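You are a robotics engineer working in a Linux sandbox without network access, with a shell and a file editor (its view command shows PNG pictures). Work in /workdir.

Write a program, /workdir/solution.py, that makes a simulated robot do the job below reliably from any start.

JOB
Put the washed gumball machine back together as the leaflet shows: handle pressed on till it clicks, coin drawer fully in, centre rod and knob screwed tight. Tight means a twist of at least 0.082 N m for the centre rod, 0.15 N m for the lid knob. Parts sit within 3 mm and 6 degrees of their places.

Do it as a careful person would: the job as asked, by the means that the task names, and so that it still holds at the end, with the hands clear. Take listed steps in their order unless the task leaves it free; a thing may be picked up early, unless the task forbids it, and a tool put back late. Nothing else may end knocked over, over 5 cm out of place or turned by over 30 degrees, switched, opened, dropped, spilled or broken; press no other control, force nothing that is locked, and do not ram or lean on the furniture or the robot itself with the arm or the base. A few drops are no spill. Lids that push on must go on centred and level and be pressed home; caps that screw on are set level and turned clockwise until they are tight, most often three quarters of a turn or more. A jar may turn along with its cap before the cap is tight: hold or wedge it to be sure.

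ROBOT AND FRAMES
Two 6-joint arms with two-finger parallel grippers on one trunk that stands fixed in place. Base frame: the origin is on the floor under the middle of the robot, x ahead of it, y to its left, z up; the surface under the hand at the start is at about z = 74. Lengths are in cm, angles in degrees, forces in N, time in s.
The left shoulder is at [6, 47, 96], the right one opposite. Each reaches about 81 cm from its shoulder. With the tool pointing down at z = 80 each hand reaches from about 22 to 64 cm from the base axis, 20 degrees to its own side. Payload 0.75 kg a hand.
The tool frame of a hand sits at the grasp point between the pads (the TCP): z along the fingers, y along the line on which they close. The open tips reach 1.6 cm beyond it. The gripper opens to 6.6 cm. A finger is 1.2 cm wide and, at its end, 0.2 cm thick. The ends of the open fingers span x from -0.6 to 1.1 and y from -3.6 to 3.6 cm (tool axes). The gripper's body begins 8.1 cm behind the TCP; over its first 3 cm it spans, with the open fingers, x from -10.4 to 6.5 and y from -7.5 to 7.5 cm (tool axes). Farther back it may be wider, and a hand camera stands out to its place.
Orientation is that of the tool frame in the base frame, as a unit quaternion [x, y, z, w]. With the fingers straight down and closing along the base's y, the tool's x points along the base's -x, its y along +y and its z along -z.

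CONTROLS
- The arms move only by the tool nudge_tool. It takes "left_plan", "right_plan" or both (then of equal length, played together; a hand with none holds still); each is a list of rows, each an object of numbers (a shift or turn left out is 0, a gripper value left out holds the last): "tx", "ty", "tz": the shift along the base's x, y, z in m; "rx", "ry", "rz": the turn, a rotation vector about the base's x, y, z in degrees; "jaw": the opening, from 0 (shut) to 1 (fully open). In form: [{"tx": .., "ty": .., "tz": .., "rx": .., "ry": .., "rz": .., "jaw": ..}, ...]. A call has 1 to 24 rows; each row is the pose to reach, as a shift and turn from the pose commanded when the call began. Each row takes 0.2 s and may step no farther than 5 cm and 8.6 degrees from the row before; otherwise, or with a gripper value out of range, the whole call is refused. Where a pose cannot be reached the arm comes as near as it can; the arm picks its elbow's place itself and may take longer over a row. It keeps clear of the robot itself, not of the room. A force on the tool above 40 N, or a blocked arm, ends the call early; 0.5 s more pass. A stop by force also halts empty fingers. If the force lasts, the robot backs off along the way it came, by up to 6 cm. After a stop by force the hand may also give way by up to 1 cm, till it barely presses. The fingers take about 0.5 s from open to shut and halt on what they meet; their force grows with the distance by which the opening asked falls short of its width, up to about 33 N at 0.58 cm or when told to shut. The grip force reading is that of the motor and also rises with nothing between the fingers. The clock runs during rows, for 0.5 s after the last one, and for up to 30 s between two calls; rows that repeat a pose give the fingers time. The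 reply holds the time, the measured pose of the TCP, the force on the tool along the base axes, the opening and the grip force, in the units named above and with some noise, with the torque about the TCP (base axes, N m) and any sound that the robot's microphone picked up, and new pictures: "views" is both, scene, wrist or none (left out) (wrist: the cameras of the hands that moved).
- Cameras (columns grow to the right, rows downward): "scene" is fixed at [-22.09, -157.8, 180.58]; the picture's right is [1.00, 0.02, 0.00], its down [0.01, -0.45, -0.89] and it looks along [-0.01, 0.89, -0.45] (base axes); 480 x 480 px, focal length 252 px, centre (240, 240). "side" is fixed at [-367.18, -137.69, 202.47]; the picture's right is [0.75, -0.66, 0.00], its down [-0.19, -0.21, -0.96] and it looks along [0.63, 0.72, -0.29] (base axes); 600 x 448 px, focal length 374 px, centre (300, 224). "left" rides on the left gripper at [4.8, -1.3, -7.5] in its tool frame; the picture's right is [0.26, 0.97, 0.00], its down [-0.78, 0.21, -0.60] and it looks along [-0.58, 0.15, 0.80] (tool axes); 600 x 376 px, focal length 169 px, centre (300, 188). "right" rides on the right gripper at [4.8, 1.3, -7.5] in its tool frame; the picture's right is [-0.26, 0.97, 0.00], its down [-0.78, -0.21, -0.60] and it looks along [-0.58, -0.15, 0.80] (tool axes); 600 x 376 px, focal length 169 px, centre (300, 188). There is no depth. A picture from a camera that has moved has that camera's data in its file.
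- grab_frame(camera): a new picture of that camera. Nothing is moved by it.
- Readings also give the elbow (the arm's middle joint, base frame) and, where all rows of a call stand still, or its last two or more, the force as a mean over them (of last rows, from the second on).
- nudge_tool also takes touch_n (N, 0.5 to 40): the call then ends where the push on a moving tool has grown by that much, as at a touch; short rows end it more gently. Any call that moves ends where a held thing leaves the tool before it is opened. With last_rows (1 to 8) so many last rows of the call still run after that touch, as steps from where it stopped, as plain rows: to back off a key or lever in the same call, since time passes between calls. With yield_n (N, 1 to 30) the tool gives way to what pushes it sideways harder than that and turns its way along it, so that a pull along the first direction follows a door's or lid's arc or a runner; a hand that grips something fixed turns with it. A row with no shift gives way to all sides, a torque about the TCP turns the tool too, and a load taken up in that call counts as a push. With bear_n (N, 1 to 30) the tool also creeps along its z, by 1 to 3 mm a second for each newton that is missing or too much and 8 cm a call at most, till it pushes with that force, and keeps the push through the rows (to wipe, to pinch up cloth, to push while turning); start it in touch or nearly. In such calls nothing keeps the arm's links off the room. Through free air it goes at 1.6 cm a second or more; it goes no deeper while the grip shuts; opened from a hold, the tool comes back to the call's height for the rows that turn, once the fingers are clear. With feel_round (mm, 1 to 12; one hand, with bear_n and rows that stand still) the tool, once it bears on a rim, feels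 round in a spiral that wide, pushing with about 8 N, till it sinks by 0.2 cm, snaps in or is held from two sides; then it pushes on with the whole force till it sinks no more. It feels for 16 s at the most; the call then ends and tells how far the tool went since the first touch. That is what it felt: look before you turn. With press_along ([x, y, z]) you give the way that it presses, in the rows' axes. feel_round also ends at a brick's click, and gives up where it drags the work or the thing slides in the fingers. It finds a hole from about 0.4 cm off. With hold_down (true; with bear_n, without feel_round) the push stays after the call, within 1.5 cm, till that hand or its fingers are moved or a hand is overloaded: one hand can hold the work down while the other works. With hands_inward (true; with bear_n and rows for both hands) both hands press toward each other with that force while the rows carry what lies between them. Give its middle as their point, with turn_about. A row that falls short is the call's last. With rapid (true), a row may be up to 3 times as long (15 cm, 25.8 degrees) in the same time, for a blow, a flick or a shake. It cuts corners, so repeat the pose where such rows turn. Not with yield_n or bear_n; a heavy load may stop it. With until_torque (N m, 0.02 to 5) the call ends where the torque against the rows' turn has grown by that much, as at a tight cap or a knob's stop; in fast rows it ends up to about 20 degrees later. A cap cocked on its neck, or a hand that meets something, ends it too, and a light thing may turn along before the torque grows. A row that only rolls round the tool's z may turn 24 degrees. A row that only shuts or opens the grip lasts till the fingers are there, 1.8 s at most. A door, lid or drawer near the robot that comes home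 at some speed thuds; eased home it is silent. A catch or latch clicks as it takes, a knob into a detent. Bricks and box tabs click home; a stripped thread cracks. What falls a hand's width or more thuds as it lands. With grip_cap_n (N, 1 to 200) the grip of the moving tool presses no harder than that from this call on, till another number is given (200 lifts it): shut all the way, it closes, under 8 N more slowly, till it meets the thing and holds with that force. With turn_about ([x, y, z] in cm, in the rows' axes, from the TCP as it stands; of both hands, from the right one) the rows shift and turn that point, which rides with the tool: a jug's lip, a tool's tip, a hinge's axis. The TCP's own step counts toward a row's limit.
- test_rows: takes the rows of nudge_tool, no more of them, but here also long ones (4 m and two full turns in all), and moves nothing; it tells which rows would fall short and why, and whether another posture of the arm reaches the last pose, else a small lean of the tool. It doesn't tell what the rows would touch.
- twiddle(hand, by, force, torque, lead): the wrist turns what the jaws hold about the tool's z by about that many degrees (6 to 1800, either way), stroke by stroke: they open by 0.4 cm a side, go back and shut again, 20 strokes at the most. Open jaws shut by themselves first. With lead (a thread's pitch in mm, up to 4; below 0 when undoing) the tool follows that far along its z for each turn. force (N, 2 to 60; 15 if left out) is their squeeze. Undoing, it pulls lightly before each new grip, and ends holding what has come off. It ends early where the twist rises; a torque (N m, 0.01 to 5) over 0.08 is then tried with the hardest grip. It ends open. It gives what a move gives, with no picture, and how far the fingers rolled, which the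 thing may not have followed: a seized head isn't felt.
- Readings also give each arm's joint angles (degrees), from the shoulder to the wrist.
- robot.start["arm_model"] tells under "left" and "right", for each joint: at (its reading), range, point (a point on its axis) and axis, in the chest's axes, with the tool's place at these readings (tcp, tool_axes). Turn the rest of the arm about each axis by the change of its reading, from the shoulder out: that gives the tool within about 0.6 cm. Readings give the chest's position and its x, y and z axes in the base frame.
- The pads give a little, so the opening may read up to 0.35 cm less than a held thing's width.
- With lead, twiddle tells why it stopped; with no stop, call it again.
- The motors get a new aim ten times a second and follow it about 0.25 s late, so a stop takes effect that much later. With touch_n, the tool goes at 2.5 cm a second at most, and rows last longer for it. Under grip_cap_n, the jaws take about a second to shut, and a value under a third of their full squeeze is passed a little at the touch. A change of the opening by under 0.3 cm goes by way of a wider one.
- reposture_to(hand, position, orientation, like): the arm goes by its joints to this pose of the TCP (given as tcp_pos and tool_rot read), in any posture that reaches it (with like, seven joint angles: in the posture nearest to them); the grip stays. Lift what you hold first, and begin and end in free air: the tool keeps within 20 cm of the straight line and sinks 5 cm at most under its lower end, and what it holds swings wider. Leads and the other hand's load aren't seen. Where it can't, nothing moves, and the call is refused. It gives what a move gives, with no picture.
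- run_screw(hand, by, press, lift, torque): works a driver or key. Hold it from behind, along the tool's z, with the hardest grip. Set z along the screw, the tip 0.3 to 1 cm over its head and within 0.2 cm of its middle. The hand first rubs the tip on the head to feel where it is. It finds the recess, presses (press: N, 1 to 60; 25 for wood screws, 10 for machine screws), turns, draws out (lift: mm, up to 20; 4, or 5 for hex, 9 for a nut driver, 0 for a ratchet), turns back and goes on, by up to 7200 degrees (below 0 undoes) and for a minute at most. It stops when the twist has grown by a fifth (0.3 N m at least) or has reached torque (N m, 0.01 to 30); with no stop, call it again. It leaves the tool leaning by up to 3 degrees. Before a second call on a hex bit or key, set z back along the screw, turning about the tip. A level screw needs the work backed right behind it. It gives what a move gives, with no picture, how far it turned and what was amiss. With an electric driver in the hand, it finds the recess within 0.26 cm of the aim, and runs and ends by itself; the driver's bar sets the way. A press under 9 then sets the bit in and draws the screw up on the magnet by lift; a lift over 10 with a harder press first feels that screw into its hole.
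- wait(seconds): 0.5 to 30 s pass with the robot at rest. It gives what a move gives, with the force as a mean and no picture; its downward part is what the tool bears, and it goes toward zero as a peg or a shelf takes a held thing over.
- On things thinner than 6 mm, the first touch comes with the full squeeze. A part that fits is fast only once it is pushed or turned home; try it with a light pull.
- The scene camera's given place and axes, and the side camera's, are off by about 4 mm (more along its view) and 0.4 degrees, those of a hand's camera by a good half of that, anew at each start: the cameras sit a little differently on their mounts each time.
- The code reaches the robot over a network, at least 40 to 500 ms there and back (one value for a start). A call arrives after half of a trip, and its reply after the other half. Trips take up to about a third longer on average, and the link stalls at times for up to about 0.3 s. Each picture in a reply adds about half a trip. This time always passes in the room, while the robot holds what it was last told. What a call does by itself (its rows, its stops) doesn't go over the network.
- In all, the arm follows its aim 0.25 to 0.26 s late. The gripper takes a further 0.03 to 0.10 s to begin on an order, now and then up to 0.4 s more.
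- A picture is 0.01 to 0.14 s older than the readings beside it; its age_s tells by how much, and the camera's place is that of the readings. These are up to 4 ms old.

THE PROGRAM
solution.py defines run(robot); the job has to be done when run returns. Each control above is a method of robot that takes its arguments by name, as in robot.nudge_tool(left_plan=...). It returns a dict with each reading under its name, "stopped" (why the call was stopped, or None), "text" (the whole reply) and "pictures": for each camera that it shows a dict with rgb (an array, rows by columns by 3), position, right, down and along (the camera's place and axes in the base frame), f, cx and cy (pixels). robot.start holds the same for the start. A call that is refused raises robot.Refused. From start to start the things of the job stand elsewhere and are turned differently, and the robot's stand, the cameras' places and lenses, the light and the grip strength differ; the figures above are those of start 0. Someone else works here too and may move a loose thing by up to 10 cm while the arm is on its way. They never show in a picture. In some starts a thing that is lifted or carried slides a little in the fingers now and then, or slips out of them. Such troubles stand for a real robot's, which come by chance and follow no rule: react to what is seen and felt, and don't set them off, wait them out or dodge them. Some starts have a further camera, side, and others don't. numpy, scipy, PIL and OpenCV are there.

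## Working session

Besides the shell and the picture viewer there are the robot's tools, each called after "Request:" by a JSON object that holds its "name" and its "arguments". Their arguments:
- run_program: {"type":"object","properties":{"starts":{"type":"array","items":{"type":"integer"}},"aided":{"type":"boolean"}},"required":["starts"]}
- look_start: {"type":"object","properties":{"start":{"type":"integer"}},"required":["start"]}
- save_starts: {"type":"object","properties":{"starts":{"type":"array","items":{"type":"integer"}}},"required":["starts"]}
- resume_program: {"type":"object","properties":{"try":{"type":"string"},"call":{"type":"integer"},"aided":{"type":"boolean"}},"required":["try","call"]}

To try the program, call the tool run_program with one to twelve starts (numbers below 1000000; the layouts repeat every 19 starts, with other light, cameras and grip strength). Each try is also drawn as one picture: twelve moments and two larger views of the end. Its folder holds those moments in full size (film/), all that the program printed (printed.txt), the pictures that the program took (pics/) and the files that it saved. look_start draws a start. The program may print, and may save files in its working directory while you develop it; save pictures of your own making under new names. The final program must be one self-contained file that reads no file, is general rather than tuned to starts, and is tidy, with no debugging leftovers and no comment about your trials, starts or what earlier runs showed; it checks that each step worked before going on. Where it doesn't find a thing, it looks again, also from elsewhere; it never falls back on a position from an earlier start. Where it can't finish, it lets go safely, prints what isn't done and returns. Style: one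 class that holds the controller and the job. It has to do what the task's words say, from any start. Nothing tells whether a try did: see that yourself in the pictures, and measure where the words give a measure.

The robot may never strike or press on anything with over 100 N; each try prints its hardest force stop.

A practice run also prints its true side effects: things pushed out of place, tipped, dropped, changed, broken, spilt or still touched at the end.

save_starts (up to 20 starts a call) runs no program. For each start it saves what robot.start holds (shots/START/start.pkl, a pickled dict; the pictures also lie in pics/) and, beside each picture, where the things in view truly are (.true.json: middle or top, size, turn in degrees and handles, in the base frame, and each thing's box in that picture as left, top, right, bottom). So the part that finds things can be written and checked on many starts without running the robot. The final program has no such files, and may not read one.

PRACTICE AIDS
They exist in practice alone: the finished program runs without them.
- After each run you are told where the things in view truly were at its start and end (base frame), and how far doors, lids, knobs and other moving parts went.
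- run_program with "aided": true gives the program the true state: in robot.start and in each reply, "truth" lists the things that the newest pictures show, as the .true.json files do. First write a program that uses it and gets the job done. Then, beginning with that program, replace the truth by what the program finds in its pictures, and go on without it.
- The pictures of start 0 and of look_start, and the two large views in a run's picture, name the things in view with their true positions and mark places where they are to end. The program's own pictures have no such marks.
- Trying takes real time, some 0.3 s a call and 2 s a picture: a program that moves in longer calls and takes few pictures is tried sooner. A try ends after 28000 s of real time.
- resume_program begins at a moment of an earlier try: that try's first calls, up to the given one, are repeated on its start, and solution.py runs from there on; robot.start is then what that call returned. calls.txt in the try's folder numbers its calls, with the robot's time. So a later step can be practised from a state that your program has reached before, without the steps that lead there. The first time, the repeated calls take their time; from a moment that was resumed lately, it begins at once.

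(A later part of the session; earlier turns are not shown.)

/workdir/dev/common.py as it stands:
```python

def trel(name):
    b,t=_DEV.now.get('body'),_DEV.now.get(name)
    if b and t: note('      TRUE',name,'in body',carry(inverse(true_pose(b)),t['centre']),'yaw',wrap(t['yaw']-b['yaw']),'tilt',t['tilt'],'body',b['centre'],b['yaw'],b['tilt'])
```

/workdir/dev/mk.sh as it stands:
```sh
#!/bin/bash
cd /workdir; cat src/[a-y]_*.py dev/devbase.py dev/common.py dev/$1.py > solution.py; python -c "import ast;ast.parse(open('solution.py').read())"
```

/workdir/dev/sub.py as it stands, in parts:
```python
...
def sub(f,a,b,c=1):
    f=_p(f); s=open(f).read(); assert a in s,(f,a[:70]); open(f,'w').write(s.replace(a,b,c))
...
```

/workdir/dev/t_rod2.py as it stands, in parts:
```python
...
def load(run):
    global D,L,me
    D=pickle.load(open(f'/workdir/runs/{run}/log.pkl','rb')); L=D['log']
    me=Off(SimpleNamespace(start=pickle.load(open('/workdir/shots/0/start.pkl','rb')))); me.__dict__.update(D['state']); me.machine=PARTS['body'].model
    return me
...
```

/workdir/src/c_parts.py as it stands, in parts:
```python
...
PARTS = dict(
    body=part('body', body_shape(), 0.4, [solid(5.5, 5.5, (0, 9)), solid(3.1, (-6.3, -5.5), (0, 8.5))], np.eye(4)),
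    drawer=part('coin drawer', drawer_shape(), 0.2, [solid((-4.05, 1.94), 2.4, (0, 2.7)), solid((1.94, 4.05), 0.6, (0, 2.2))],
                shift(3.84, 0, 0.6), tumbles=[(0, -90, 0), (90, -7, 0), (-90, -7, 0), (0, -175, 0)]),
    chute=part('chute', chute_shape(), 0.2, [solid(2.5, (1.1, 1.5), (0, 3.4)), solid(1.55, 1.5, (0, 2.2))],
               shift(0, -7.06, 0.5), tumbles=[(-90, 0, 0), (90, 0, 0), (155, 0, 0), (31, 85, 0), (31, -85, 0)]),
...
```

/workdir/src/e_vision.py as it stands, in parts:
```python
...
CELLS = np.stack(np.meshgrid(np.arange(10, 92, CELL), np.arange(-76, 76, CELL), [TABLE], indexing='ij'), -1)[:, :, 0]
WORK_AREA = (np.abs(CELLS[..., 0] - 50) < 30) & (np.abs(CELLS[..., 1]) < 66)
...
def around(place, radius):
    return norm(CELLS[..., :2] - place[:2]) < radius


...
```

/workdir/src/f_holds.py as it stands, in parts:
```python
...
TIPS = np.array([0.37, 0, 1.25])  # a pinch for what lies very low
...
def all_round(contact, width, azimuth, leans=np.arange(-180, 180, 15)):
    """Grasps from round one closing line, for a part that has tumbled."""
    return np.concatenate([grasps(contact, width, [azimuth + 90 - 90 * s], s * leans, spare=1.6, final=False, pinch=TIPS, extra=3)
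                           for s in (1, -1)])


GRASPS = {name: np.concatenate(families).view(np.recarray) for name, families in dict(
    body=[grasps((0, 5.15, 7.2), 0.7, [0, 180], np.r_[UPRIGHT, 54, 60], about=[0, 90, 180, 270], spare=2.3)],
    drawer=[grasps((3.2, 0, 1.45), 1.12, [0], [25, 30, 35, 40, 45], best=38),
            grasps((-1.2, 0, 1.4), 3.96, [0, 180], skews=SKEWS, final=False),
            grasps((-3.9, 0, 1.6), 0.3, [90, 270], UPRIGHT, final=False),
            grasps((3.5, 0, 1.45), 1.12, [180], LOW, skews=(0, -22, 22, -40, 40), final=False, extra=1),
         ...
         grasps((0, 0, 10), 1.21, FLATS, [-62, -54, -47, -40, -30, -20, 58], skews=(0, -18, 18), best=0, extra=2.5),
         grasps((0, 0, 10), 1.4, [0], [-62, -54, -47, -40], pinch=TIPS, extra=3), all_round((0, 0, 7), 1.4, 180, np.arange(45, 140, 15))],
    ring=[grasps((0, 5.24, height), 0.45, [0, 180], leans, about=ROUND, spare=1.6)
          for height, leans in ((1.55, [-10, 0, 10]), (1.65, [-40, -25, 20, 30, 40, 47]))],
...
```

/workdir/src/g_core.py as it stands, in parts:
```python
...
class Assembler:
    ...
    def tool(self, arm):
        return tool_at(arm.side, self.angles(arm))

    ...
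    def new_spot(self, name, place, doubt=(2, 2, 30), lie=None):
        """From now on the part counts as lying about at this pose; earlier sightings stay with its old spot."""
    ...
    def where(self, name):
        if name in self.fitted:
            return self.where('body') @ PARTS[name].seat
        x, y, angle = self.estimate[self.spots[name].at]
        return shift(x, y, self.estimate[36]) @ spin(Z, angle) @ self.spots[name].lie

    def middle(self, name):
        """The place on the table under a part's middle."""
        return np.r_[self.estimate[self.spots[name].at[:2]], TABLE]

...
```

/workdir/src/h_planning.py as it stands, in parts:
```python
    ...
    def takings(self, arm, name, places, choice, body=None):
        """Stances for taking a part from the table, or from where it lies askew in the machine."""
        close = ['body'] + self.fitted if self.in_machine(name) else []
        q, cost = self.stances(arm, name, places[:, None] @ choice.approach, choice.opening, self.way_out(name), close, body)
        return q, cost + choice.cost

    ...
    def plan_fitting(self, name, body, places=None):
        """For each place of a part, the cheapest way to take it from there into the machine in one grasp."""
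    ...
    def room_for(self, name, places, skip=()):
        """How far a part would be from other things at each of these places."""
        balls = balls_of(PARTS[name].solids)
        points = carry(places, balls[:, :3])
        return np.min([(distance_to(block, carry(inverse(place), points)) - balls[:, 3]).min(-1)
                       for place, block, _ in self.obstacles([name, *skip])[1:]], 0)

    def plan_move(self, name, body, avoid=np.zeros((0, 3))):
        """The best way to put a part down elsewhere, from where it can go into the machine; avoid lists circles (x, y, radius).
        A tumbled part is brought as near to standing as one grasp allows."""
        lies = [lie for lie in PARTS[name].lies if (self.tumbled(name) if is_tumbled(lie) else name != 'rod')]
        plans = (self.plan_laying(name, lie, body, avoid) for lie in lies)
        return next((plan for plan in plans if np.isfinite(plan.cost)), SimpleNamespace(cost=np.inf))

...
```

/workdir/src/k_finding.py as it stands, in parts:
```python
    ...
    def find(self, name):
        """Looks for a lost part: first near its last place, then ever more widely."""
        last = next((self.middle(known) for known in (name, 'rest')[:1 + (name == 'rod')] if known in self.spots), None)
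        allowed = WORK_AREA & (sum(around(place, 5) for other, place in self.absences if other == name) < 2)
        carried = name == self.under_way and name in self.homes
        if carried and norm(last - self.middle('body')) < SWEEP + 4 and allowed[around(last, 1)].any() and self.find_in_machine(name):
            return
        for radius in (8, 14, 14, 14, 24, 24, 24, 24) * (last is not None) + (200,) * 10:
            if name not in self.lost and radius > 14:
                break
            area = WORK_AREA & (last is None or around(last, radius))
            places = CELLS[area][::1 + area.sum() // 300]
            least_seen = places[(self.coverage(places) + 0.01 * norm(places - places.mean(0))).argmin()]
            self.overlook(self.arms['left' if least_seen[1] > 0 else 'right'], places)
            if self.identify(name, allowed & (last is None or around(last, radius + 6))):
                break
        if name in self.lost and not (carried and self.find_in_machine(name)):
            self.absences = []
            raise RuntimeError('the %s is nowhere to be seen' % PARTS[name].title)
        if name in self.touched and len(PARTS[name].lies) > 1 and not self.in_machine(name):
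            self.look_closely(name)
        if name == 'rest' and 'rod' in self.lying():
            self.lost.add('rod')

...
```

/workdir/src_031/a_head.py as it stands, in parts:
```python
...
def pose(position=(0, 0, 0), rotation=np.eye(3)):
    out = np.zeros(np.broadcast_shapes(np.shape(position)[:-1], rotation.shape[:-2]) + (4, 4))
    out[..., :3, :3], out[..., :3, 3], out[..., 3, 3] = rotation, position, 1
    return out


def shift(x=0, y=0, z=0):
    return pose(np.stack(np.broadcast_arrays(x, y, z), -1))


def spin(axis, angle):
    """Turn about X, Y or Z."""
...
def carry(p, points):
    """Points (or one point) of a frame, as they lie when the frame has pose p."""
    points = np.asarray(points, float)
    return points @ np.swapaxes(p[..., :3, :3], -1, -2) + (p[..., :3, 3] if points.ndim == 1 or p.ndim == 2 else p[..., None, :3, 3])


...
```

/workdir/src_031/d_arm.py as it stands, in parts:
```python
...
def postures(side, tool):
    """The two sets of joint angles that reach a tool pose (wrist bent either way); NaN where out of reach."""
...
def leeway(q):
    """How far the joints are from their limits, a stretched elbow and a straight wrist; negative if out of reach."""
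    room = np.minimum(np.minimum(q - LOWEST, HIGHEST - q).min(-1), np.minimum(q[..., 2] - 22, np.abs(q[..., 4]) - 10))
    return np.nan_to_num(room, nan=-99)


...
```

View /tmp/a.png

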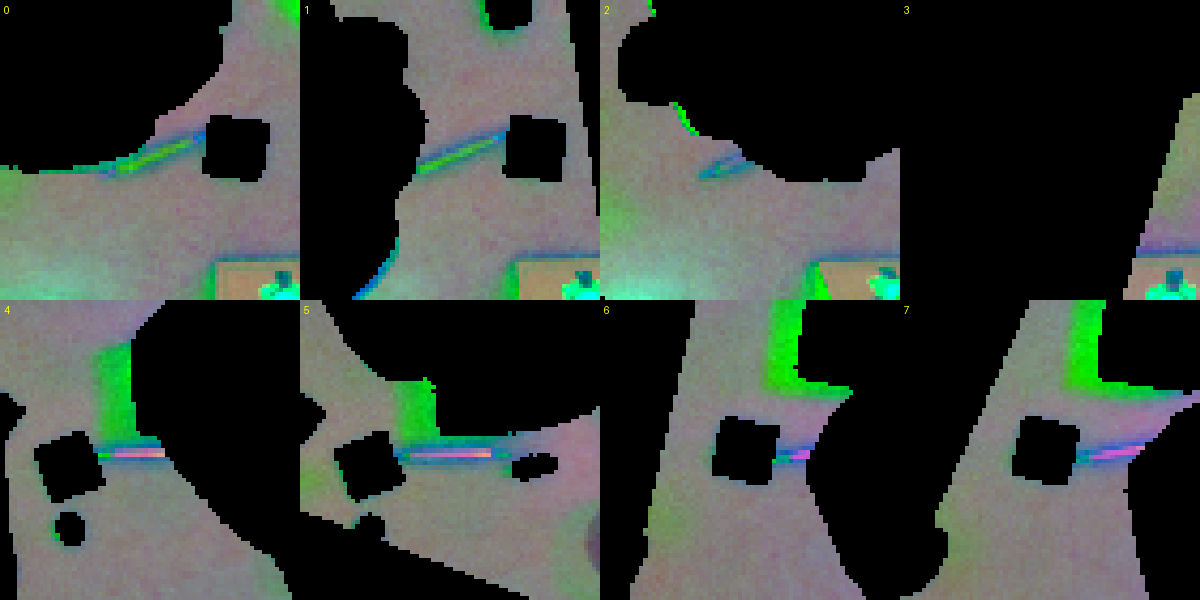

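```bash
cd /workdir && grep -E "examine|identify" runs/033_start1/notes.txt | sed -n '/\[100[0-9] /,/\[1047 /p' | cut -c1-160 | head -20; grep -n "WOBBLE" src/*.py; sed -n '/    def middle/,/    def foresee/p' src/g_core.py; sed -n '/^def part/,/^def is_tumbled/p' src/c_parts.py
```

```text
[1005 c432 p106]      examine [62.87 -7.22] worth 0.12 ev -20.04 lie [0] 3.57
[1005 c432 p106]      examine [ 64.5 -19.5] worth 0.42 ev 11.04 lie [1] 285.21
[1005 c432 p106]      examine [75.  -3.5] worth 0.58 ev 41.22 lie [1] 92.76
[1005 c432 p106]      examine [64.  -3.5] worth 0.21 ev -15.37 lie [1] 341.97
[1005 c432 p106]   identify rod True lie [1] [75.97 -3.43] 92.52 views [104, 105] cpu 6.83
[1034 c440 p110]      examine [62.86 -7.22] worth 0.14 ev -34.37 lie [0] 32.98
[1034 c440 p110]      examine [75.97 -3.43] worth 0.51 ev 44.14 lie [1] 95.47
[1034 c440 p110]   identify rod True lie [1] [76.57 -4.44] 95.55 views [106, 107, 108, 109] cpu 4.31
[1062 c449 p111]      examine [41.   6.5] worth 0.80 ev 137.67 lie [0] 229.73
[1062 c449 p111]   identify body True lie [0] [40.41  6.57] -130.26 views [110] cpu 2.42
[1077 c453 p112]      examine [62.87 -7.21] worth 0.09 ev -12.63 lie [0] -1.33
[1077 c453 p112]      examine [75.  4.] worth 0.47 ev 16.96 lie [1] 272.65
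[1077 c453 p112]      examine [79.5  2. ] worth 0.42 ev 7.03 lie [1] 272.54
[1077 c453 p112]      examine [76.24 -4.58] worth 0.44 ev 8.72 lie [1] 272.28
[1077 c453 p112]   identify rod True lie [1] [75.88  3.45] -88.35 views [110, 111] cpu 6.08
[1115 c465 p116]      examine [62.86 -7.21] worth 0.26 ev -2.54 lie [0] 0.85
[1115 c465 p116]      examine [74.5  5. ] worth 0.60 ev 74.49 lie [1] 272.25
[1115 c465 p116]      examine [75.88  3.45] worth 0.60 ev 74.25 lie [1] 271.33
[1115 c465 p116]   identify rod True lie [1] [75.56  4.91] -87.42 views [112, 113, 114, 115] cpu 6.61
[1146 c476 p117]      examine [40.5  6.5] worth 0.78 ev 136.58 lie [0] 229.72
src/g_core.py:10:WOBBLE = spread(0.1, 2.5)  # doubt of how a tumbled part lies
src/g_core.py:224:        return seen_from(self.spots[name].lie, WOBBLE) * self.tumbled(name) * (4 if name == 'rod' else 1)
src/k_finding.py:64:                found = fit(view, self.model_of(name), seen @ turned, seen_from(turned, unsure + odd * WOBBLE * (4 if name == 'rod' else 1)), blockers)
    def middle(self, name):
        """The place on the table under a part's middle."""
        return np.r_[self.estimate[self.spots[name].at[:2]], TABLE]

    def in_machine(self, name):
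        return not any(np.array_equal(self.spots[name].lie, lie) for lie in PARTS[name].lies)

    def tumbled(self, name):
        return is_tumbled(self.where(name)) and not self.in_machine(name)

    def wobble(self, name):
        return seen_from(self.spots[name].lie, WOBBLE) * self.tumbled(name) * (4 if name == 'rod' else 1)

    def camera(self, view):
        arm = self.arms[view.side]
        return moved(tool_at(arm.side, self.angles(arm, view.read)) @ arm.mount, self.estimate[arm.errors][12:])

    def mount(self, arm):
        return moved(arm.mount, self.estimate[arm.errors][12:])

    def expected(self, arm, read, at, lie):
        """Poses of spots in the camera's frame, their slopes by the unknowns that matter, and those unknowns."""
        unknowns = np.c_[np.tile(np.r_[arm.errors, 36], (len(at), 1)), at]
        v = self.estimate[unknowns] + np.r_[np.zeros((1, 22)), np.eye(22)][:, None] * 0.01
        camera = moved(tool_at(arm.side, true_angles(arm.side, v, read)) @ arm.mount, v[..., 12:18])
        seen = inverse(camera) @ shift(v[..., 19], v[..., 20], v[..., 18]) @ spin(Z, v[..., 21]) @ lie
        return seen[0], np.moveaxis(step_between(seen[0], seen[1:]), 0, -1) / 0.01, unknowns

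    def foresee(self, arm, read, name):
def part(title, shape, spacing, solids, seat=None, period=360, contrast=3.0, tumbles=(), standing=np.eye(4)):
    """Seat is the part's pose in the finished machine, period the turn after which it looks the same (0: round).
    Its lies on the table are the standing one, and those after each of the tumbles that it may take if it falls."""
    return SimpleNamespace(title=title, shape=shape, model=sampled(shape, spacing, contrast), solids=solids, seat=seat, period=period,
                           reach=norm(shape[1][:, :2]).max(), lies=[standing] + [resting(shape, tumble) for tumble in tumbles])


PARTS = dict(
    body=part('body', body_shape(), 0.4, [solid(5.5, 5.5, (0, 9)), solid(3.1, (-6.3, -5.5), (0, 8.5))], np.eye(4)),
    drawer=part('coin drawer', drawer_shape(), 0.2, [solid((-4.05, 1.94), 2.4, (0, 2.7)), solid((1.94, 4.05), 0.6, (0, 2.2))],
                shift(3.84, 0, 0.6), tumbles=[(0, -90, 0), (90, -7, 0), (-90, -7, 0), (0, -175, 0)]),
    chute=part('chute', chute_shape(), 0.2, [solid(2.5, (1.1, 1.5), (0, 3.4)), solid(1.55, 1.5, (0, 2.2))],
               shift(0, -7.06, 0.5), tumbles=[(-90, 0, 0), (90, 0, 0), (155, 0, 0), (31, 85, 0), (31, -85, 0)]),
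    plate=part('coin plate', plate_shape(), 0.2, [solid(2.5, 2.4, (0, 0.4)), solid(1.5, (-1.3, 2.4), (0, 1.7))],
               shift(0, -5.555, 6.29) @ spin(X, 90), tumbles=[(-93, 0, 0), (178, 0, 0)]),
    handle=part('handle', handle_shape(), 0.12, [solid(1.9, 0.7, (0, 2.4))], shift(0, -6.255, 5.38) @ spin(X, 90), 180,
                tumbles=[(97, 0, 0), (0, 43, 0), (0, 90, 0), (180, 0, 0)]),
    wheel=part('dispensing wheel', wheel_shape(), 0.35, [disc(4.6, 0, 1), disc(1.4, 0, 2)], shift(z=6.2), 120),
    baffle=part('baffle plate', baffle_shape(), 0.35, [disc(4.6, 0, 0.3), solid(5.4, 0.85, (0, 0.3)), disc(1.15, 0, 1.5)],
                shift(z=8.2), 180),
    rod=part('centre rod', rod_shape(), 0.25, [disc(0.7, 0, 14)], shift(z=7.6), 60, tumbles=[(0, 90, 0)], standing=shift(z=0.9)),
    ring=part('globe ring', ring_shape(), 0.4, [disc(5.5, 0, 1.6)], shift(z=8.6), 0),
    globe=part('globe', globe_shape(), 0.4, [disc(4.8, 0, 1), disc(6.4, 1, 8), disc(4.4, 8, 10)], shift(z=9.3), 0, 1.3),
    lid=part('lid', lid_shape(), 0.35, [disc(4.55, 0, 1.2), disc(1.32, 0, 2.3)], shift(z=18.6), 0),
    knob=part('lid knob', knob_shape(), 0.15, [disc(1.3, 0, 1.8)], shift(z=20.9), 0, tumbles=[(90, 0, 0), (180, 0, 0)]),
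    rest=part('rod rest', rest_shape(), 0.3, [solid(3, 3, (0, 0.5)), disc(1.6, 0, 3)], period=90))
```

```bash
cd /workdir && grep -H "TROUBLE" runs/029_*/notes.txt runs/030_*/notes.txt runs/031_*/notes.txt | sed 's/runs\///; s/\/notes.txt//' | cut -c1-150 | awk '{k=$1" "$5" "$6" "$7" "$8; print}' | head -90; grep -n "backdrop" src/*.py; sed -n '/^def rod_shape/,/^$/p' src/c_parts.py
```

```text
029_start0:[949 c459 p73] TROUBLE the coin drawer does not go in attempts < enter < bring_in < install < install
029_start0:[974 c474 p76] TROUBLE the coin drawer is not where it was lose < lose < sight < take < take
029_start0:[1132 c554 p98] TROUBLE no grasp takes the coin drawer into the machine fetch < fetch < bring_in < install < install
029_start0:[1245 c624 p118] TROUBLE no grasp takes the coin drawer into the machine fetch < fetch < bring_in < install < install
029_start0:[1372 c703 p138] TROUBLE no grasp takes the coin drawer into the machine fetch < fetch < bring_in < install < install
029_start0:[1536 c790 p161] TROUBLE no grasp takes the coin drawer into the machine fetch < fetch < bring_in < install < install
029_start0:[1657 c867 p181] TROUBLE no grasp takes the coin drawer into the machine fetch < fetch < bring_in < install < install
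029_start0:[1778 c943 p201] TROUBLE no grasp takes the coin drawer into the machine fetch < fetch < bring_in < install < install
029_start11:[114 c34 p13] TROUBLE the body is not where it was lose < lose < sight < calibrate < persist
029_start11:[228 c77 p27] TROUBLE the coin drawer is out of reach move < move < fetch < fetch < bring_in
029_start11:[234 c80 p27] TROUBLE the coin drawer is out of reach move < move < fetch < fetch < bring_in
029_start11:[251 c87 p29] TROUBLE the coin drawer is out of reach move < move < fetch < fetch < bring_in
029_start11:[259 c90 p29] TROUBLE the coin drawer is out of reach move < move < fetch < fetch < bring_in
029_start11:[265 c93 p29] TROUBLE the coin drawer is out of reach move < move < fetch < fetch < bring_in
029_start11:[281 c98 p31] TROUBLE the coin drawer is out of reach move < move < fetch < fetch < bring_in
029_start11:[291 c101 p31] TROUBLE the coin drawer is out of reach move < move < fetch < fetch < bring_in
029_start11:[297 c104 p31] TROUBLE the coin drawer is out of reach move < move < fetch < fetch < bring_in
029_start3:[791 c330 p95] TROUBLE the handle is not where it was lose < lose < sight < take < take
029_start3:[823 c344 p98] TROUBLE the handle was missed lose < lose < take < take < pick
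029_start3:[878 c364 p102] TROUBLE the handle was missed lose < lose < take < take < pick
029_start3:[919 c380 p105] TROUBLE the handle was missed lose < lose < take < take < pick
029_start3:[967 c400 p108] TROUBLE the handle was missed lose < lose < take < take < pick
029_start3:[1021 c419 p113] TROUBLE the handle is not where it was lose < lose < sight < take < take
029_start3:[1066 c436 p117] TROUBLE the handle was missed lose < lose < take < take < pick
029_start3:[1115 c456 p121] TROUBLE the handle was missed lose < lose < take < take < pick
029_start5:[617 c288 p60] TROUBLE the coin drawer does not go in attempts < enter < bring_in < install < install
029_start5:[1060 c520 p99] TROUBLE the coin drawer does not go in attempts < enter < bring_in < install < install
029_start5:[2031 c1032 p229] TROUBLE the baffle plate does not go in attempts < enter < bring_in < install < install
029_start7:[1783 c795 p182] TROUBLE the lid knob is not where it was lose < lose < sight < take < take
029_start9:[549 c266 p83] TROUBLE no grasp takes the handle into the machine fetch < fetch < bring_in < install < install
029_start9:[699 c344 p103] TROUBLE no grasp takes the handle into the machine fetch < fetch < bring_in < install < install
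031_start38:[1685 c750 p177] TROUBLE the lid knob slipped out of the fingers lose < lose < command < reposture < follow
031_start44:[1009 c494 p122] TROUBLE the globe ring slipped out of the fingers lose < lose < command < send < send
031_start49:[313 c120 p37] TROUBLE the coin drawer was missed lose < lose < take < take < pick
031_start49:[327 c127 p39] TROUBLE the coin drawer is out of reach move < move < fetch < fetch < bring_in
031_start49:[375 c138 p42] TROUBLE the coin drawer is out of reach move < move < fetch < fetch < bring_in
031_start49:[396 c141 p42] TROUBLE the coin drawer is out of reach move < move < fetch < fetch < bring_in
031_start49:[410 c144 p42] TROUBLE the coin drawer is out of reach move < move < fetch < fetch < bring_in
031_start49:[474 c158 p47] TROUBLE the coin drawer is out of reach move < move < fetch < fetch < bring_in
031_start49:[495 c161 p47] TROUBLE the coin drawer is out of reach move < move < fetch < fetch < bring_in
031_start49:[509 c164 p47] TROUBLE the coin drawer is out of reach move < move < fetch < fetch < bring_in
031_start50:[971 c422 p79] TROUBLE the globe was missed lose < lose < take < take < pick
031_start50:[1027 c442 p82] TROUBLE the globe was missed lose < lose < take < take < pick
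031_start50:[1365 c579 p104] TROUBLE the dispensing wheel was missed lose < lose < take < take < pick
031_start50:[1397 c595 p107] TROUBLE the dispensing wheel was missed lose < lose < take < take < pick
031_start50:[1456 c617 p111] TROUBLE the dispensing wheel was missed lose < lose < take < take < pick
031_start50:[1646 c718 p133] TROUBLE the baffle plate was missed lose < lose < take < take < pick
031_start50:[1682 c734 p136] TROUBLE the baffle plate was missed lose < lose < take < take < pick
031_start50:[1740 c754 p140] TROUBLE the baffle plate was missed lose < lose < take < take < pick
031_start50:[1840 c799 p151] TROUBLE the baffle plate lies askew install < install < persist
031_start51:[469 c202 p60] TROUBLE the coin plate slipped out of the fingers lose < lose < command < send < send
031_start52:[138 c39 p14] TROUBLE the body is not where it was lose < lose < sight < calibrate < persist
031_start52:[1096 c490 p125] TROUBLE the globe ring slipped out of the fingers lose < lose < command < send < send
031_start53:[401 c167 p52] TROUBLE the chute slipped out of the fingers lose < lose < command < send < send
031_start54:[198 c60 p21] TROUBLE the dispensing wheel slipped out of the fingers lose < lose < command < send < send
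031_start54:[237 c78 p25] TROUBLE the dispensing wheel slipped out of the fingers lose < lose < command < send < send
031_start55:[192 c61 p21] TROUBLE the body was missed lose < lose < take < take < drag
031_start55:[649 c290 p78] TROUBLE the coin plate slipped out of the fingers lose < lose < command < send < send
031_start56:[214 c73 p26] TROUBLE something has been moved take < take < drag < drag < bring_body
031_start56:[257 c86 p29] TROUBLE something has been moved take < take < drag < drag < bring_body
031_start56:[1427 c697 p167] TROUBLE the globe ring is not in the hand lose < lose < check_held < sight < review
031_start56:[1561 c745 p185] TROUBLE the globe ring is nowhere to be seen find < find < persist
031_start56:[1694 c792 p204] TROUBLE the globe ring is nowhere to be seen find < find < persist
031_start56:[1855 c845 p222] TROUBLE the globe ring is nowhere to be seen find < find < persist
031_start56:[2033 c901 p240] TROUBLE the globe ring is nowhere to be seen find < find < persist
031_start56:[2173 c949 p259] TROUBLE the globe ring is nowhere to be seen find < find < persist
031_start56:[2328 c1001 p277] TROUBLE the globe ring is nowhere to be seen find < find < persist
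031_start56:[2488 c1053 p295] TROUBLE the globe ring is nowhere to be seen find < find < persist
src/g_core.py:34:        self.views, self.backdrop, self.unknown = [], shift(70, 0, TABLE) @ spin(Y, 25), [solid((20, 120), 100, (0, TABLE + 15))]
src/g_core.py:372:                  (np.eye(4), solid((-30, 19), 67, (0, 84)), None), (self.backdrop, solid((0, 60), 100, 60), None)]
src/k_finding.py:192:        self.backdrop, self.unknown = shift(max(self.where(name)[0, 3] for name in self.spots) + 9, 0, TABLE) @ spin(Y, 25), []
def rod_shape():
    return join(lathe([(0.3, 0), (0.3, 2.1)], 8), prism(carry(spin(Z, np.arange(30, 360, 60)), X * 0.7)[:, :2], 2.1, 11.45),
                lathe([(0.3, 11.45), (0.3, 13.9), (0, 14)], 8))
grep: runs/030_*/notes.txt: No such file or directory
```

```bash
cd /workdir && cat > /tmp/e.py <<'E'
exec(open('/workdir/dev/sub.py').read())
sub('f_holds',"all_round((0, 0, 7), 1.4, 180, np.arange(45, 140, 15))],","\n         *[all_round((0, 0, along), 1.4, 180, np.arange(30, 155, 15)) for along in (7, 5, 9, 3, 10.7)]],")
sub('f_holds',"pinch=TIPS, extra=3), \n","pinch=TIPS, extra=3),\n")
sub('k_finding',"""        allowed = WORK_AREA & (sum(around(place, 5) for other, place in self.absences if other == name) < 2)
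""","""        allowed = WORK_AREA & (sum(around(place, 5) for other, place in self.absences if other == name) < 2)
        if name in self.touched:
            allowed &= CELLS[..., 0] < self.backdrop[0, 3] + 1
""")
E
python /tmp/e.py; cat > /tmp/t.py <<'E'
exec(open('/workdir/dev/t_rod2.py').read().split("if __name__")[0])
me=load('033_start4'); me.lost=set(); me.ignored=[]
print(me.middle('rod'),me.where('rod'),me.middle('body'))
for arm in me.arms.values():
    q,c=me.takings(arm,'rod',me.where('rod')[None],GRASPS['rod']); k=np.argsort(c[0])[:5]; print(arm.side,c[0][k],GRASPS['rod'].tool[k,:3,3],GRASPS['rod'].lean[k])
t=time.time(); p=me.plan_move('rod',me.where('body')); print(p.cost,time.time()-t)
E
OMP_NUM_THREADS=1 python /tmp/t.py; sed -n '/    def obstacles/,/    def effort/p' src/g_core.py; sed -n '/^def hand_balls/,/^def arm_balls/p' src/d_arm.py
```

```text
    def obstacles(self, skip=(), close=None, body=None):
        """Poses and blocks of the table, the robot's stand, what stands behind the parts, and the parts.
        With close, the fingers' ends may come near the table and the parts so named; body puts the machine elsewhere."""
        blocks = [(shift(z=self.estimate[36]), solid(200, 200, (-50, 0)), close is not None and 'close'),
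                  (np.eye(4), solid((-30, 19), 67, (0, 84)), None), (self.backdrop, solid((0, 60), 100, 60), None)]
        blocks += [(pose(shoulder(side)), disc(8, -15, 6), 'base') for side in SIDES] + [(np.eye(4), block, None) for block in self.unknown]
        blocks += [(pose(self.where(name)[:3, 3]), disc(PARTS[name].reach + 7, 0, 2 * PARTS[name].solids[0].half[2]), None)
                   for name in self.lost if name in self.spots]
        machine = ['body'] + self.fitted if body is not None else []
        return blocks + [(body @ PARTS[name].seat if name in machine else self.where(name), block, name in (close or ()) and 'close')
                         for name in self.lying() + self.fitted if name not in (*skip, *self.ignored) for block in PARTS[name].solids]

    def balls(self, arm, gap=None):
        """Balls that cover the hand and what it holds, in the tool's frame."""
        balls = hand_balls(arm.side, arm.gap if gap is None else gap)
        return np.r_[balls, balls_at(arm.held, arm.hold)] if arm.held else balls

    def clearance(self, arm, q, balls, obstacles, alone=False):
        """For each posture, the middles of the arm's balls and how far each is from touching anything."""
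        middles, radii = arm_balls(arm.side, q, balls)
        room = np.full(middles.shape[:-1], 30.0)
        low, high = middles.reshape(-1, 3).min(0), middles.reshape(-1, 3).max(0)
        for place, block, kind in obstacles:
            middle = carry(place, block.middle)
            if norm(middle - np.clip(middle, low, high)) < norm(block.half) + 9:
                own = slice(6 * (kind == 'close'), len(balls) if kind == 'base' else None)
                room[..., own] = np.minimum(room[..., own], distance_to(block, carry(inverse(place), middles[..., own, :])))
        if not alone:
            other = self.other(arm)
            theirs, sizes = arm_balls(other.side, self.angles(other), self.balls(other))
            near = norm(theirs - np.clip(theirs, low, high)) < 16
            if near.any():
                room = np.minimum(room, (norm(middles[..., None, :] - theirs[near]) - sizes[near]).min(-1) - 1)
        return middles, room - radii

    def route(self, arm, goal, balls, care=1.0):
        """Corners of a free path through joint space, found in a road map whose roads are checked as needed."""
        start, obstacles = self.angles(arm), self.obstacles()
        ends, end_room = self.clearance(arm, np.array([start, goal]), balls, obstacles)
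        margin = care * np.where(balls_are_fine(balls), 1.8, 2.5)
        lean = angle_between(tool_at(arm.side, np.array([start, goal]))[:, :3, :3] @ arm.hold[:3, 2], Z).max() if arm.held else 0

        def free(q):
            middles, room = self.clearance(arm, q, balls, obstacles)
            needed = np.minimum(margin, (end_room - 0.15 / care + 0.15 * care * norm(middles[:, None] - ends)).min(1))
            upright = arm.held not in TOP_HEAVY or angle_between(tool_at(arm.side, q)[:, :3, :3] @ arm.hold[:3, 2], Z) < lean + 15
            return (room >= needed).all(1) & upright

        tools = tool_at(arm.side, np.array([start, goal]))
        nodes = [start, goal]
        for part, up, back in product((0, 0.33, 0.67, 1), (0, 3, 7, 12, 18, 26), (0, 7, 15)):
            q = start + part * (goal - start)
            tool = pose(tools[0, :3, 3] + part * (tools[1, :3, 3] - tools[0, :3, 3]), tool_at(arm.side, q)[:3, :3])
            if arm.held in TOP_HEAVY and lean < 20:
                top = tool[:3, :3] @ arm.hold[:3, 2]
                tool[:3, :3] = turn(np.degrees(np.cross(top, Z))) @ tool[:3, :3]
            tool[:3, 3] += up * Z + back * unit((shoulder(arm.side) - tool[:3, 3]) * (1, 1, 0))
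            nodes.append(posture_near(arm.side, tool, q))
        for end, back, up in product((0, 1), (2, 5, 9), (0, 3, 8)):
            nodes.append(posture_near(arm.side, shift(z=up) @ tools[end] @ shift(z=-back), nodes[end]))
        part = self.random.random((120, 1))
        nodes = np.r_[nodes, start + part * (goal - start) + self.random.normal((0, -15, 0, 0, 0, 0), (15, 15, 20, 25, 25, 30), (120, 6))]
        nodes = np.r_[nodes[:2], [q for q in nodes[2:] if leeway(q) > 1] or np.zeros((0, 6))]
        nodes = nodes[free(nodes) | (np.arange(len(nodes)) < 2)]
        roads = norm((nodes[:, None] - nodes) * (1, 1, 0.8, 0.4, 0.5, 0.3)) + 6 + 25 * (np.outer(nodes[:, 4], nodes[:, 4]) < 0)
        checked = set()
        for _ in range(400):
            way, before = [1], dijkstra(roads, indices=0, return_predecessors=True)[1]
            if before[1] < 0:
                break
            while way[-1]:
                way.append(before[way[-1]])
            for a, b in zip(way, way[1:]):
                if (a, b) not in checked:
                    count = int(roads[a, b] / 1.5) + 2
                    if not free(np.linspace(nodes[a], nodes[b], count)[1:-1]).all():
                        roads[a, b] = roads[b, a] = 0
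                        break
                    checked.add((a, b))
            else:
                return nodes[way[::-1]]
        if care > 0.4:
            return self.route(arm, goal, balls, care * 0.6)
        raise RuntimeError('no free way for the %s arm' % arm.side)

    def travel(self, arm, goal, gap=None):
        """Takes the arm to a posture by a free path."""
        for _ in range(3):
            corners = self.route(arm, goal, self.balls(arm, max(arm.gap, gap or 0)))
            flips = np.flatnonzero(corners[1:, 4] * corners[:-1, 4] < 0) + 1
            for k, leg in enumerate(np.split(corners, flips)):
                if k:
                    self.reposture(arm, leg[0])
                if len(leg) > 1 and not self.follow(arm, self.paced(arm, np.r_[[self.angles(arm)], leg[1:]], 2.5 if arm.held else 3.5), gap):
                    break
            if np.abs(self.angles(arm) - goal).max() < 8:
                return
        raise RuntimeError('the %s arm did not get where it was sent' % arm.side)

    def reposture(self, arm, q):
        """Goes by the joints, which passes the straight wrist and leaves the aim exactly known."""
        aim = self.readings_for(arm, q)
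        aim += self.slack(arm, aim)
        tool = tool_at(arm.side, aim)
        try:
            self.command('reposture_to', arm, hand=arm.side, position=tool[:3, 3].tolist(),
                         orientation=Rotation.from_matrix(tool[:3, :3]).as_quat().tolist(), like=np.insert(aim, 2, 0).tolist())
        except self.robot.Refused:
            raise RuntimeError('the %s arm cannot change its posture' % arm.side) from None
        if not self.reply['stopped']:
            arm.aim, arm.aim_known = aim, True

    def park(self, arm):
        if np.abs(self.angles(arm) - PARKED).max() > 8:
            self.travel(arm, PARKED)

    def effort(self, arm, q):
def hand_balls(side, gap):
    """Balls (x, y, z, radius) that cover the hand; the first six are the fingers' ends."""
    finger = [(0.37, 0.2, 1.1, 0.45), (0.3, 0.4, 0, 0.75), (0.15, 0.8, -1.8, 1.25), (0, 1.3, -4, 1.9), (0.6, 1.6, -6.2, 2.4)]
    balls = [(x, s * (gap / 2 + y), z, r) for x, y, z, r in finger for s in (1, -1)]
    balls += [(0, y, -9.9, 2.2) for y in (-5.8, -3, 0, 3, 5.8)] + [(4.7, 1.3 * SIDES[side], -8.8, 1.9)]
    balls += [(x, y, -12, 2.9) for x in (-4, -7.8) for y in (-1.7, 1.7)]
    return np.array(balls + [(0, 0, -13.5, 4), (0, 0, -19, 4.2)])


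def arm_balls(side, q, hand):Traceback (most recent call last):
  File "/tmp/t.py", line 3, in <module>
    print(me.middle('rod'),me.where('rod'),me.middle('body'))
          ~~~~~~~~~^^^^^^^
  File "all", line 1134, in middle
KeyError: 'rod'
```

```bash
cd /workdir && cat > /tmp/t.py <<'E'
exec(open('/workdir/dev/t_rod2.py').read().split("if __name__")[0])
me=load('033_start4'); me.lost=set(); me.ignored=[]; lie=PARTS['rod'].lies[1]
me.new_spot('rod',shift(38.7,-7.1,74)@spin(Z,91)@lie,(.1,.1,.5),lie)
print(me.middle('rod'),me.where('rod'),me.middle('body'))
for arm in me.arms.values():
    q,c=me.takings(arm,'rod',me.where('rod')[None],GRASPS['rod']); k=np.argsort(c[0])[:5]; print(arm.side,c[0][k],GRASPS['rod'].tool[k,:3,3],GRASPS['rod'].lean[k])
t=time.time(); p=me.plan_move('rod',me.where('body')); print(p.cost,time.time()-t)
# how often can a rod that fell at its rest be taken?
import itertools
for run in ('033_start1','033_start2','033_start4'):
  me=load(run); me.lost=set(); me.ignored=['drawer','chute','plate','handle','wheel','baffle']; me.fitted=[]; out=[]
  for a in range(0,360,30):
    me.new_spot('rod',pose(me.middle('rest'))@spin(Z,a)@shift(10)@lie,(.1,.1,.5),lie)
    if me.room_for('rod',me.where('rod')[None],['rest'])[0]<0: out.append('x'); continue
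    out.append('%.0f/%.0f'%(min(me.takings(arm,'rod',me.where('rod')[None],GRASPS['rod'])[1].min() for arm in me.arms.values()),me.plan_fitting('rod',me.where('body'))[0].cost))
  print(run,me.middle('rest')[:2],out)
E
OMP_NUM_THREADS=1 python /tmp/t.py
```

```text
[38.7 -7.1 74. ] [[ -0.    -1.    -0.02  38.82]
 [  0.    -0.02   1.   -14.1 ]
 [ -1.     0.     0.    74.45]
 [  0.     0.     0.     1.  ]] [30.44 -3.28 74.  ]
right [10.12 10.78 11.17 12.4  12.4 ] [[-1.11  0.    2.32]
 [-1.3   0.    3.03]
 [-1.25  0.    3.37]
 [-0.9   0.    2.05]
 [-1.27  0.    2.7 ]] [ 105. -105.  -90.  120. -120.]
left [inf inf inf inf inf] [[ 0.07  0.04 10.8 ]
 [ 0.    0.08 10.8 ]
 [-0.07  0.04 10.8 ]
 [-0.07 -0.04 10.8 ]
 [-0.   -0.08 10.8 ]] [0. 0. 0. 0. 0.]
26.036731597109757 0.44520998001098633
033_start1 [62.86 -7.21] ['x', 'x', 'inf/inf', 'inf/inf', '10/inf', 'inf/inf', '7/10', '7/10', '7/8', 'inf/inf', 'inf/inf', 'x']
033_start2 [ 52.81 -20.9 ] ['11/inf', '11/inf', '11/inf', '10/inf', 'x', 'x', '8/12', '8/inf', '7/8', '6/8', '8/11', '10/inf']
033_start4 [ 40.44 -17.16] ['x', '10/inf', '9/inf', '10/inf', 'x', 'x', '9/inf', '9/inf', '9/9', '6/8', '6/8', '8/10']
```

```bash
cd /workdir && cat > /tmp/t.py <<'E'
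exec(open('/workdir/dev/t_rod2.py').read().split("if __name__")[0])
me=load('033_start1'); me.lost=set(); me.ignored=['drawer','chute','plate','handle','wheel','baffle']; lie=PARTS['rod'].lies[1]
me.new_spot('rod',shift(63.5,-17,74)@spin(Z,285)@lie,(.1,.1,.5),lie)
print([(b.middle,b.half) for b in me.unknown if abs(b.middle[1]+20)<30])
def show(l):
  arm=me.arms['right']; q,c=me.takings(arm,'rod',me.where('rod')[None],GRASPS['rod']); k=np.argsort(c[0])[:3]; print(l,c[0][k],GRASPS['rod'].lean[k])
show('all'); u=me.unknown; me.unknown=[]; show('no unknown'); me.backdrop=shift(200); show('no backdrop'); me.ignored=list(set(PARTS)-{'rod'}); show('none')
arm=me.arms['right']; T=me.where('rod')@GRASPS['rod'].approach; q=postures('right',T); l=leeway(q).max(0); tips=carry(T,[(-0.1, 0, 1.56), (0.85, 0, 1.56)])[...,2].min(-1)
ok=(T[:,2,2]<-.3)&(abs(T[:,2,1])<.2); print(np.c_[GRASPS['rod'].lean,l,tips-me.estimate[36],T[:,:3,2],T[:,:3,0]][ok][:40])
E
OMP_NUM_THREADS=1 python /tmp/t.py
```

```text
[(array([86.  ,  2.75, 76.  ]), array([4.  , 4.75, 2.  ])), (array([89.5 ,  9.25, 76.  ]), array([1.5 , 1.25, 2.  ]))]
all [inf inf inf] [0. 0. 0.]
no unknown [inf inf inf] [0. 0. 0.]
no backdrop [inf inf inf] [0. 0. 0.]
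none [inf inf inf] [0. 0. 0.]
[[ -62.    -99.      0.11   -0.12    0.45   -0.88   -0.23    0.85    0.47]
 [ -54.    -99.      0.08   -0.15    0.57   -0.81   -0.21    0.78    0.59]
 [ -47.    -99.      0.06   -0.18    0.66   -0.73   -0.19    0.71    0.68]
 [ -40.    -99.      0.05   -0.2     0.74   -0.64   -0.17    0.62    0.77]
 [  30.    -99.      0.04   -0.22    0.84   -0.5     0.13   -0.48   -0.87]
 [  45.    -99.      0.05   -0.18    0.68   -0.71    0.18   -0.68   -0.71]
 [  60.    -99.      0.1    -0.13    0.48   -0.87    0.22   -0.84   -0.5 ]
 [  75.    -99.      0.18   -0.07    0.25   -0.97    0.25   -0.93   -0.26]
 [  90.    -99.      0.3    -0.     -0.     -1.      0.26   -0.97    0.  ]
 [ 105.    -99.      0.19    0.07   -0.25   -0.97    0.25   -0.93    0.26]
 [ 120.    -99.      0.1     0.13   -0.48   -0.87    0.22   -0.84    0.5 ]
 [ 135.    -99.      0.05    0.18   -0.68   -0.71    0.18   -0.68    0.71]
 [ 150.    -99.      0.04    0.22   -0.84   -0.5     0.13   -0.48    0.87]
 [ -30.    -99.      0.04   -0.22    0.84   -0.5    -0.13    0.48    0.87]
 [ -45.    -99.      0.05   -0.18    0.68   -0.71   -0.18    0.68    0.71]
 [ -60.    -99.      0.1    -0.13    0.48   -0.87   -0.22    0.84    0.5 ]
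 [ -75.    -99.      0.19   -0.07    0.25   -0.97   -0.25    0.93    0.26]
 [ -90.    -99.      0.3    -0.     -0.     -1.     -0.26    0.97   -0.  ]
 [-105.    -99.      0.18    0.07   -0.25   -0.97   -0.25    0.93   -0.26]
 [-120.    -99.      0.1     0.13   -0.48   -0.87   -0.22    0.84   -0.5 ]
 [-135.    -99.      0.05    0.18   -0.68   -0.71   -0.18    0.68   -0.71]
 [-150.    -99.      0.04    0.22   -0.84   -0.5    -0.13    0.48   -0.87]
 [  30.    -99.      0.04   -0.22    0.84   -0.5     0.13   -0.48   -0.87]
 [  45.    -99.      0.05   -0.18    0.68   -0.71    0.18   -0.68   -0.71]
 [  60.    -99.      0.1    -0.13    0.48   -0.87    0.22   -0.84   -0.5 ]
 [  75.    -99.      0.18   -0.07    0.25   -0.97    0.25   -0.93   -0.26]
 [  90.    -99.      0.3    -0.     -0.     -1.      0.26   -0.97    0.  ]
 [ 105.    -99.      0.19    0.07   -0.25   -0.97    0.25   -0.93    0.26]
 [ 120.    -99.      0.1     0.13   -0.48   -0.87    0.22   -0.84    0.5 ]
 [ 135.    -99.      0.05    0.18   -0.68   -0.71    0.18   -0.68    0.71]
 [ 150.    -99.      0.04    0.22   -0.84   -0.5     0.13   -0.48    0.87]
 [ -30.    -99.      0.04   -0.22    0.84   -0.5    -0.13    0.48    0.87]
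 [ -45.    -99.      0.05   -0.18    0.68   -0.71   -0.18    0.68    0.71]
 [ -60.    -99.      0.1    -0.13    0.48   -0.87   -0.22    0.84    0.5 ]
 [ -75.    -99.      0.19   -0.07    0.25   -0.97   -0.25    0.93    0.26]
 [ -90.    -99.      0.3    -0.     -0.     -1.     -0.26    0.97   -0.  ]
 [-105.    -99.      0.18    0.07   -0.25   -0.97   -0.25    0.93   -0.26]
 [-120.    -99.      0.1     0.13   -0.48   -0.87   -0.22    0.84   -0.5 ]
 [-135.    -99.      0.05    0.18   -0.68   -0.71   -0.18    0.68   -0.71]
 [-150.    -99.      0.04    0.22   -0.84   -0.5    -0.13    0.48   -0.87]]
```

```bash
cd /workdir && cat dev/xw.py && dev/mk.sh xw
```

```text
def run(robot): dev_run(robot,lambda me:me.work())
```

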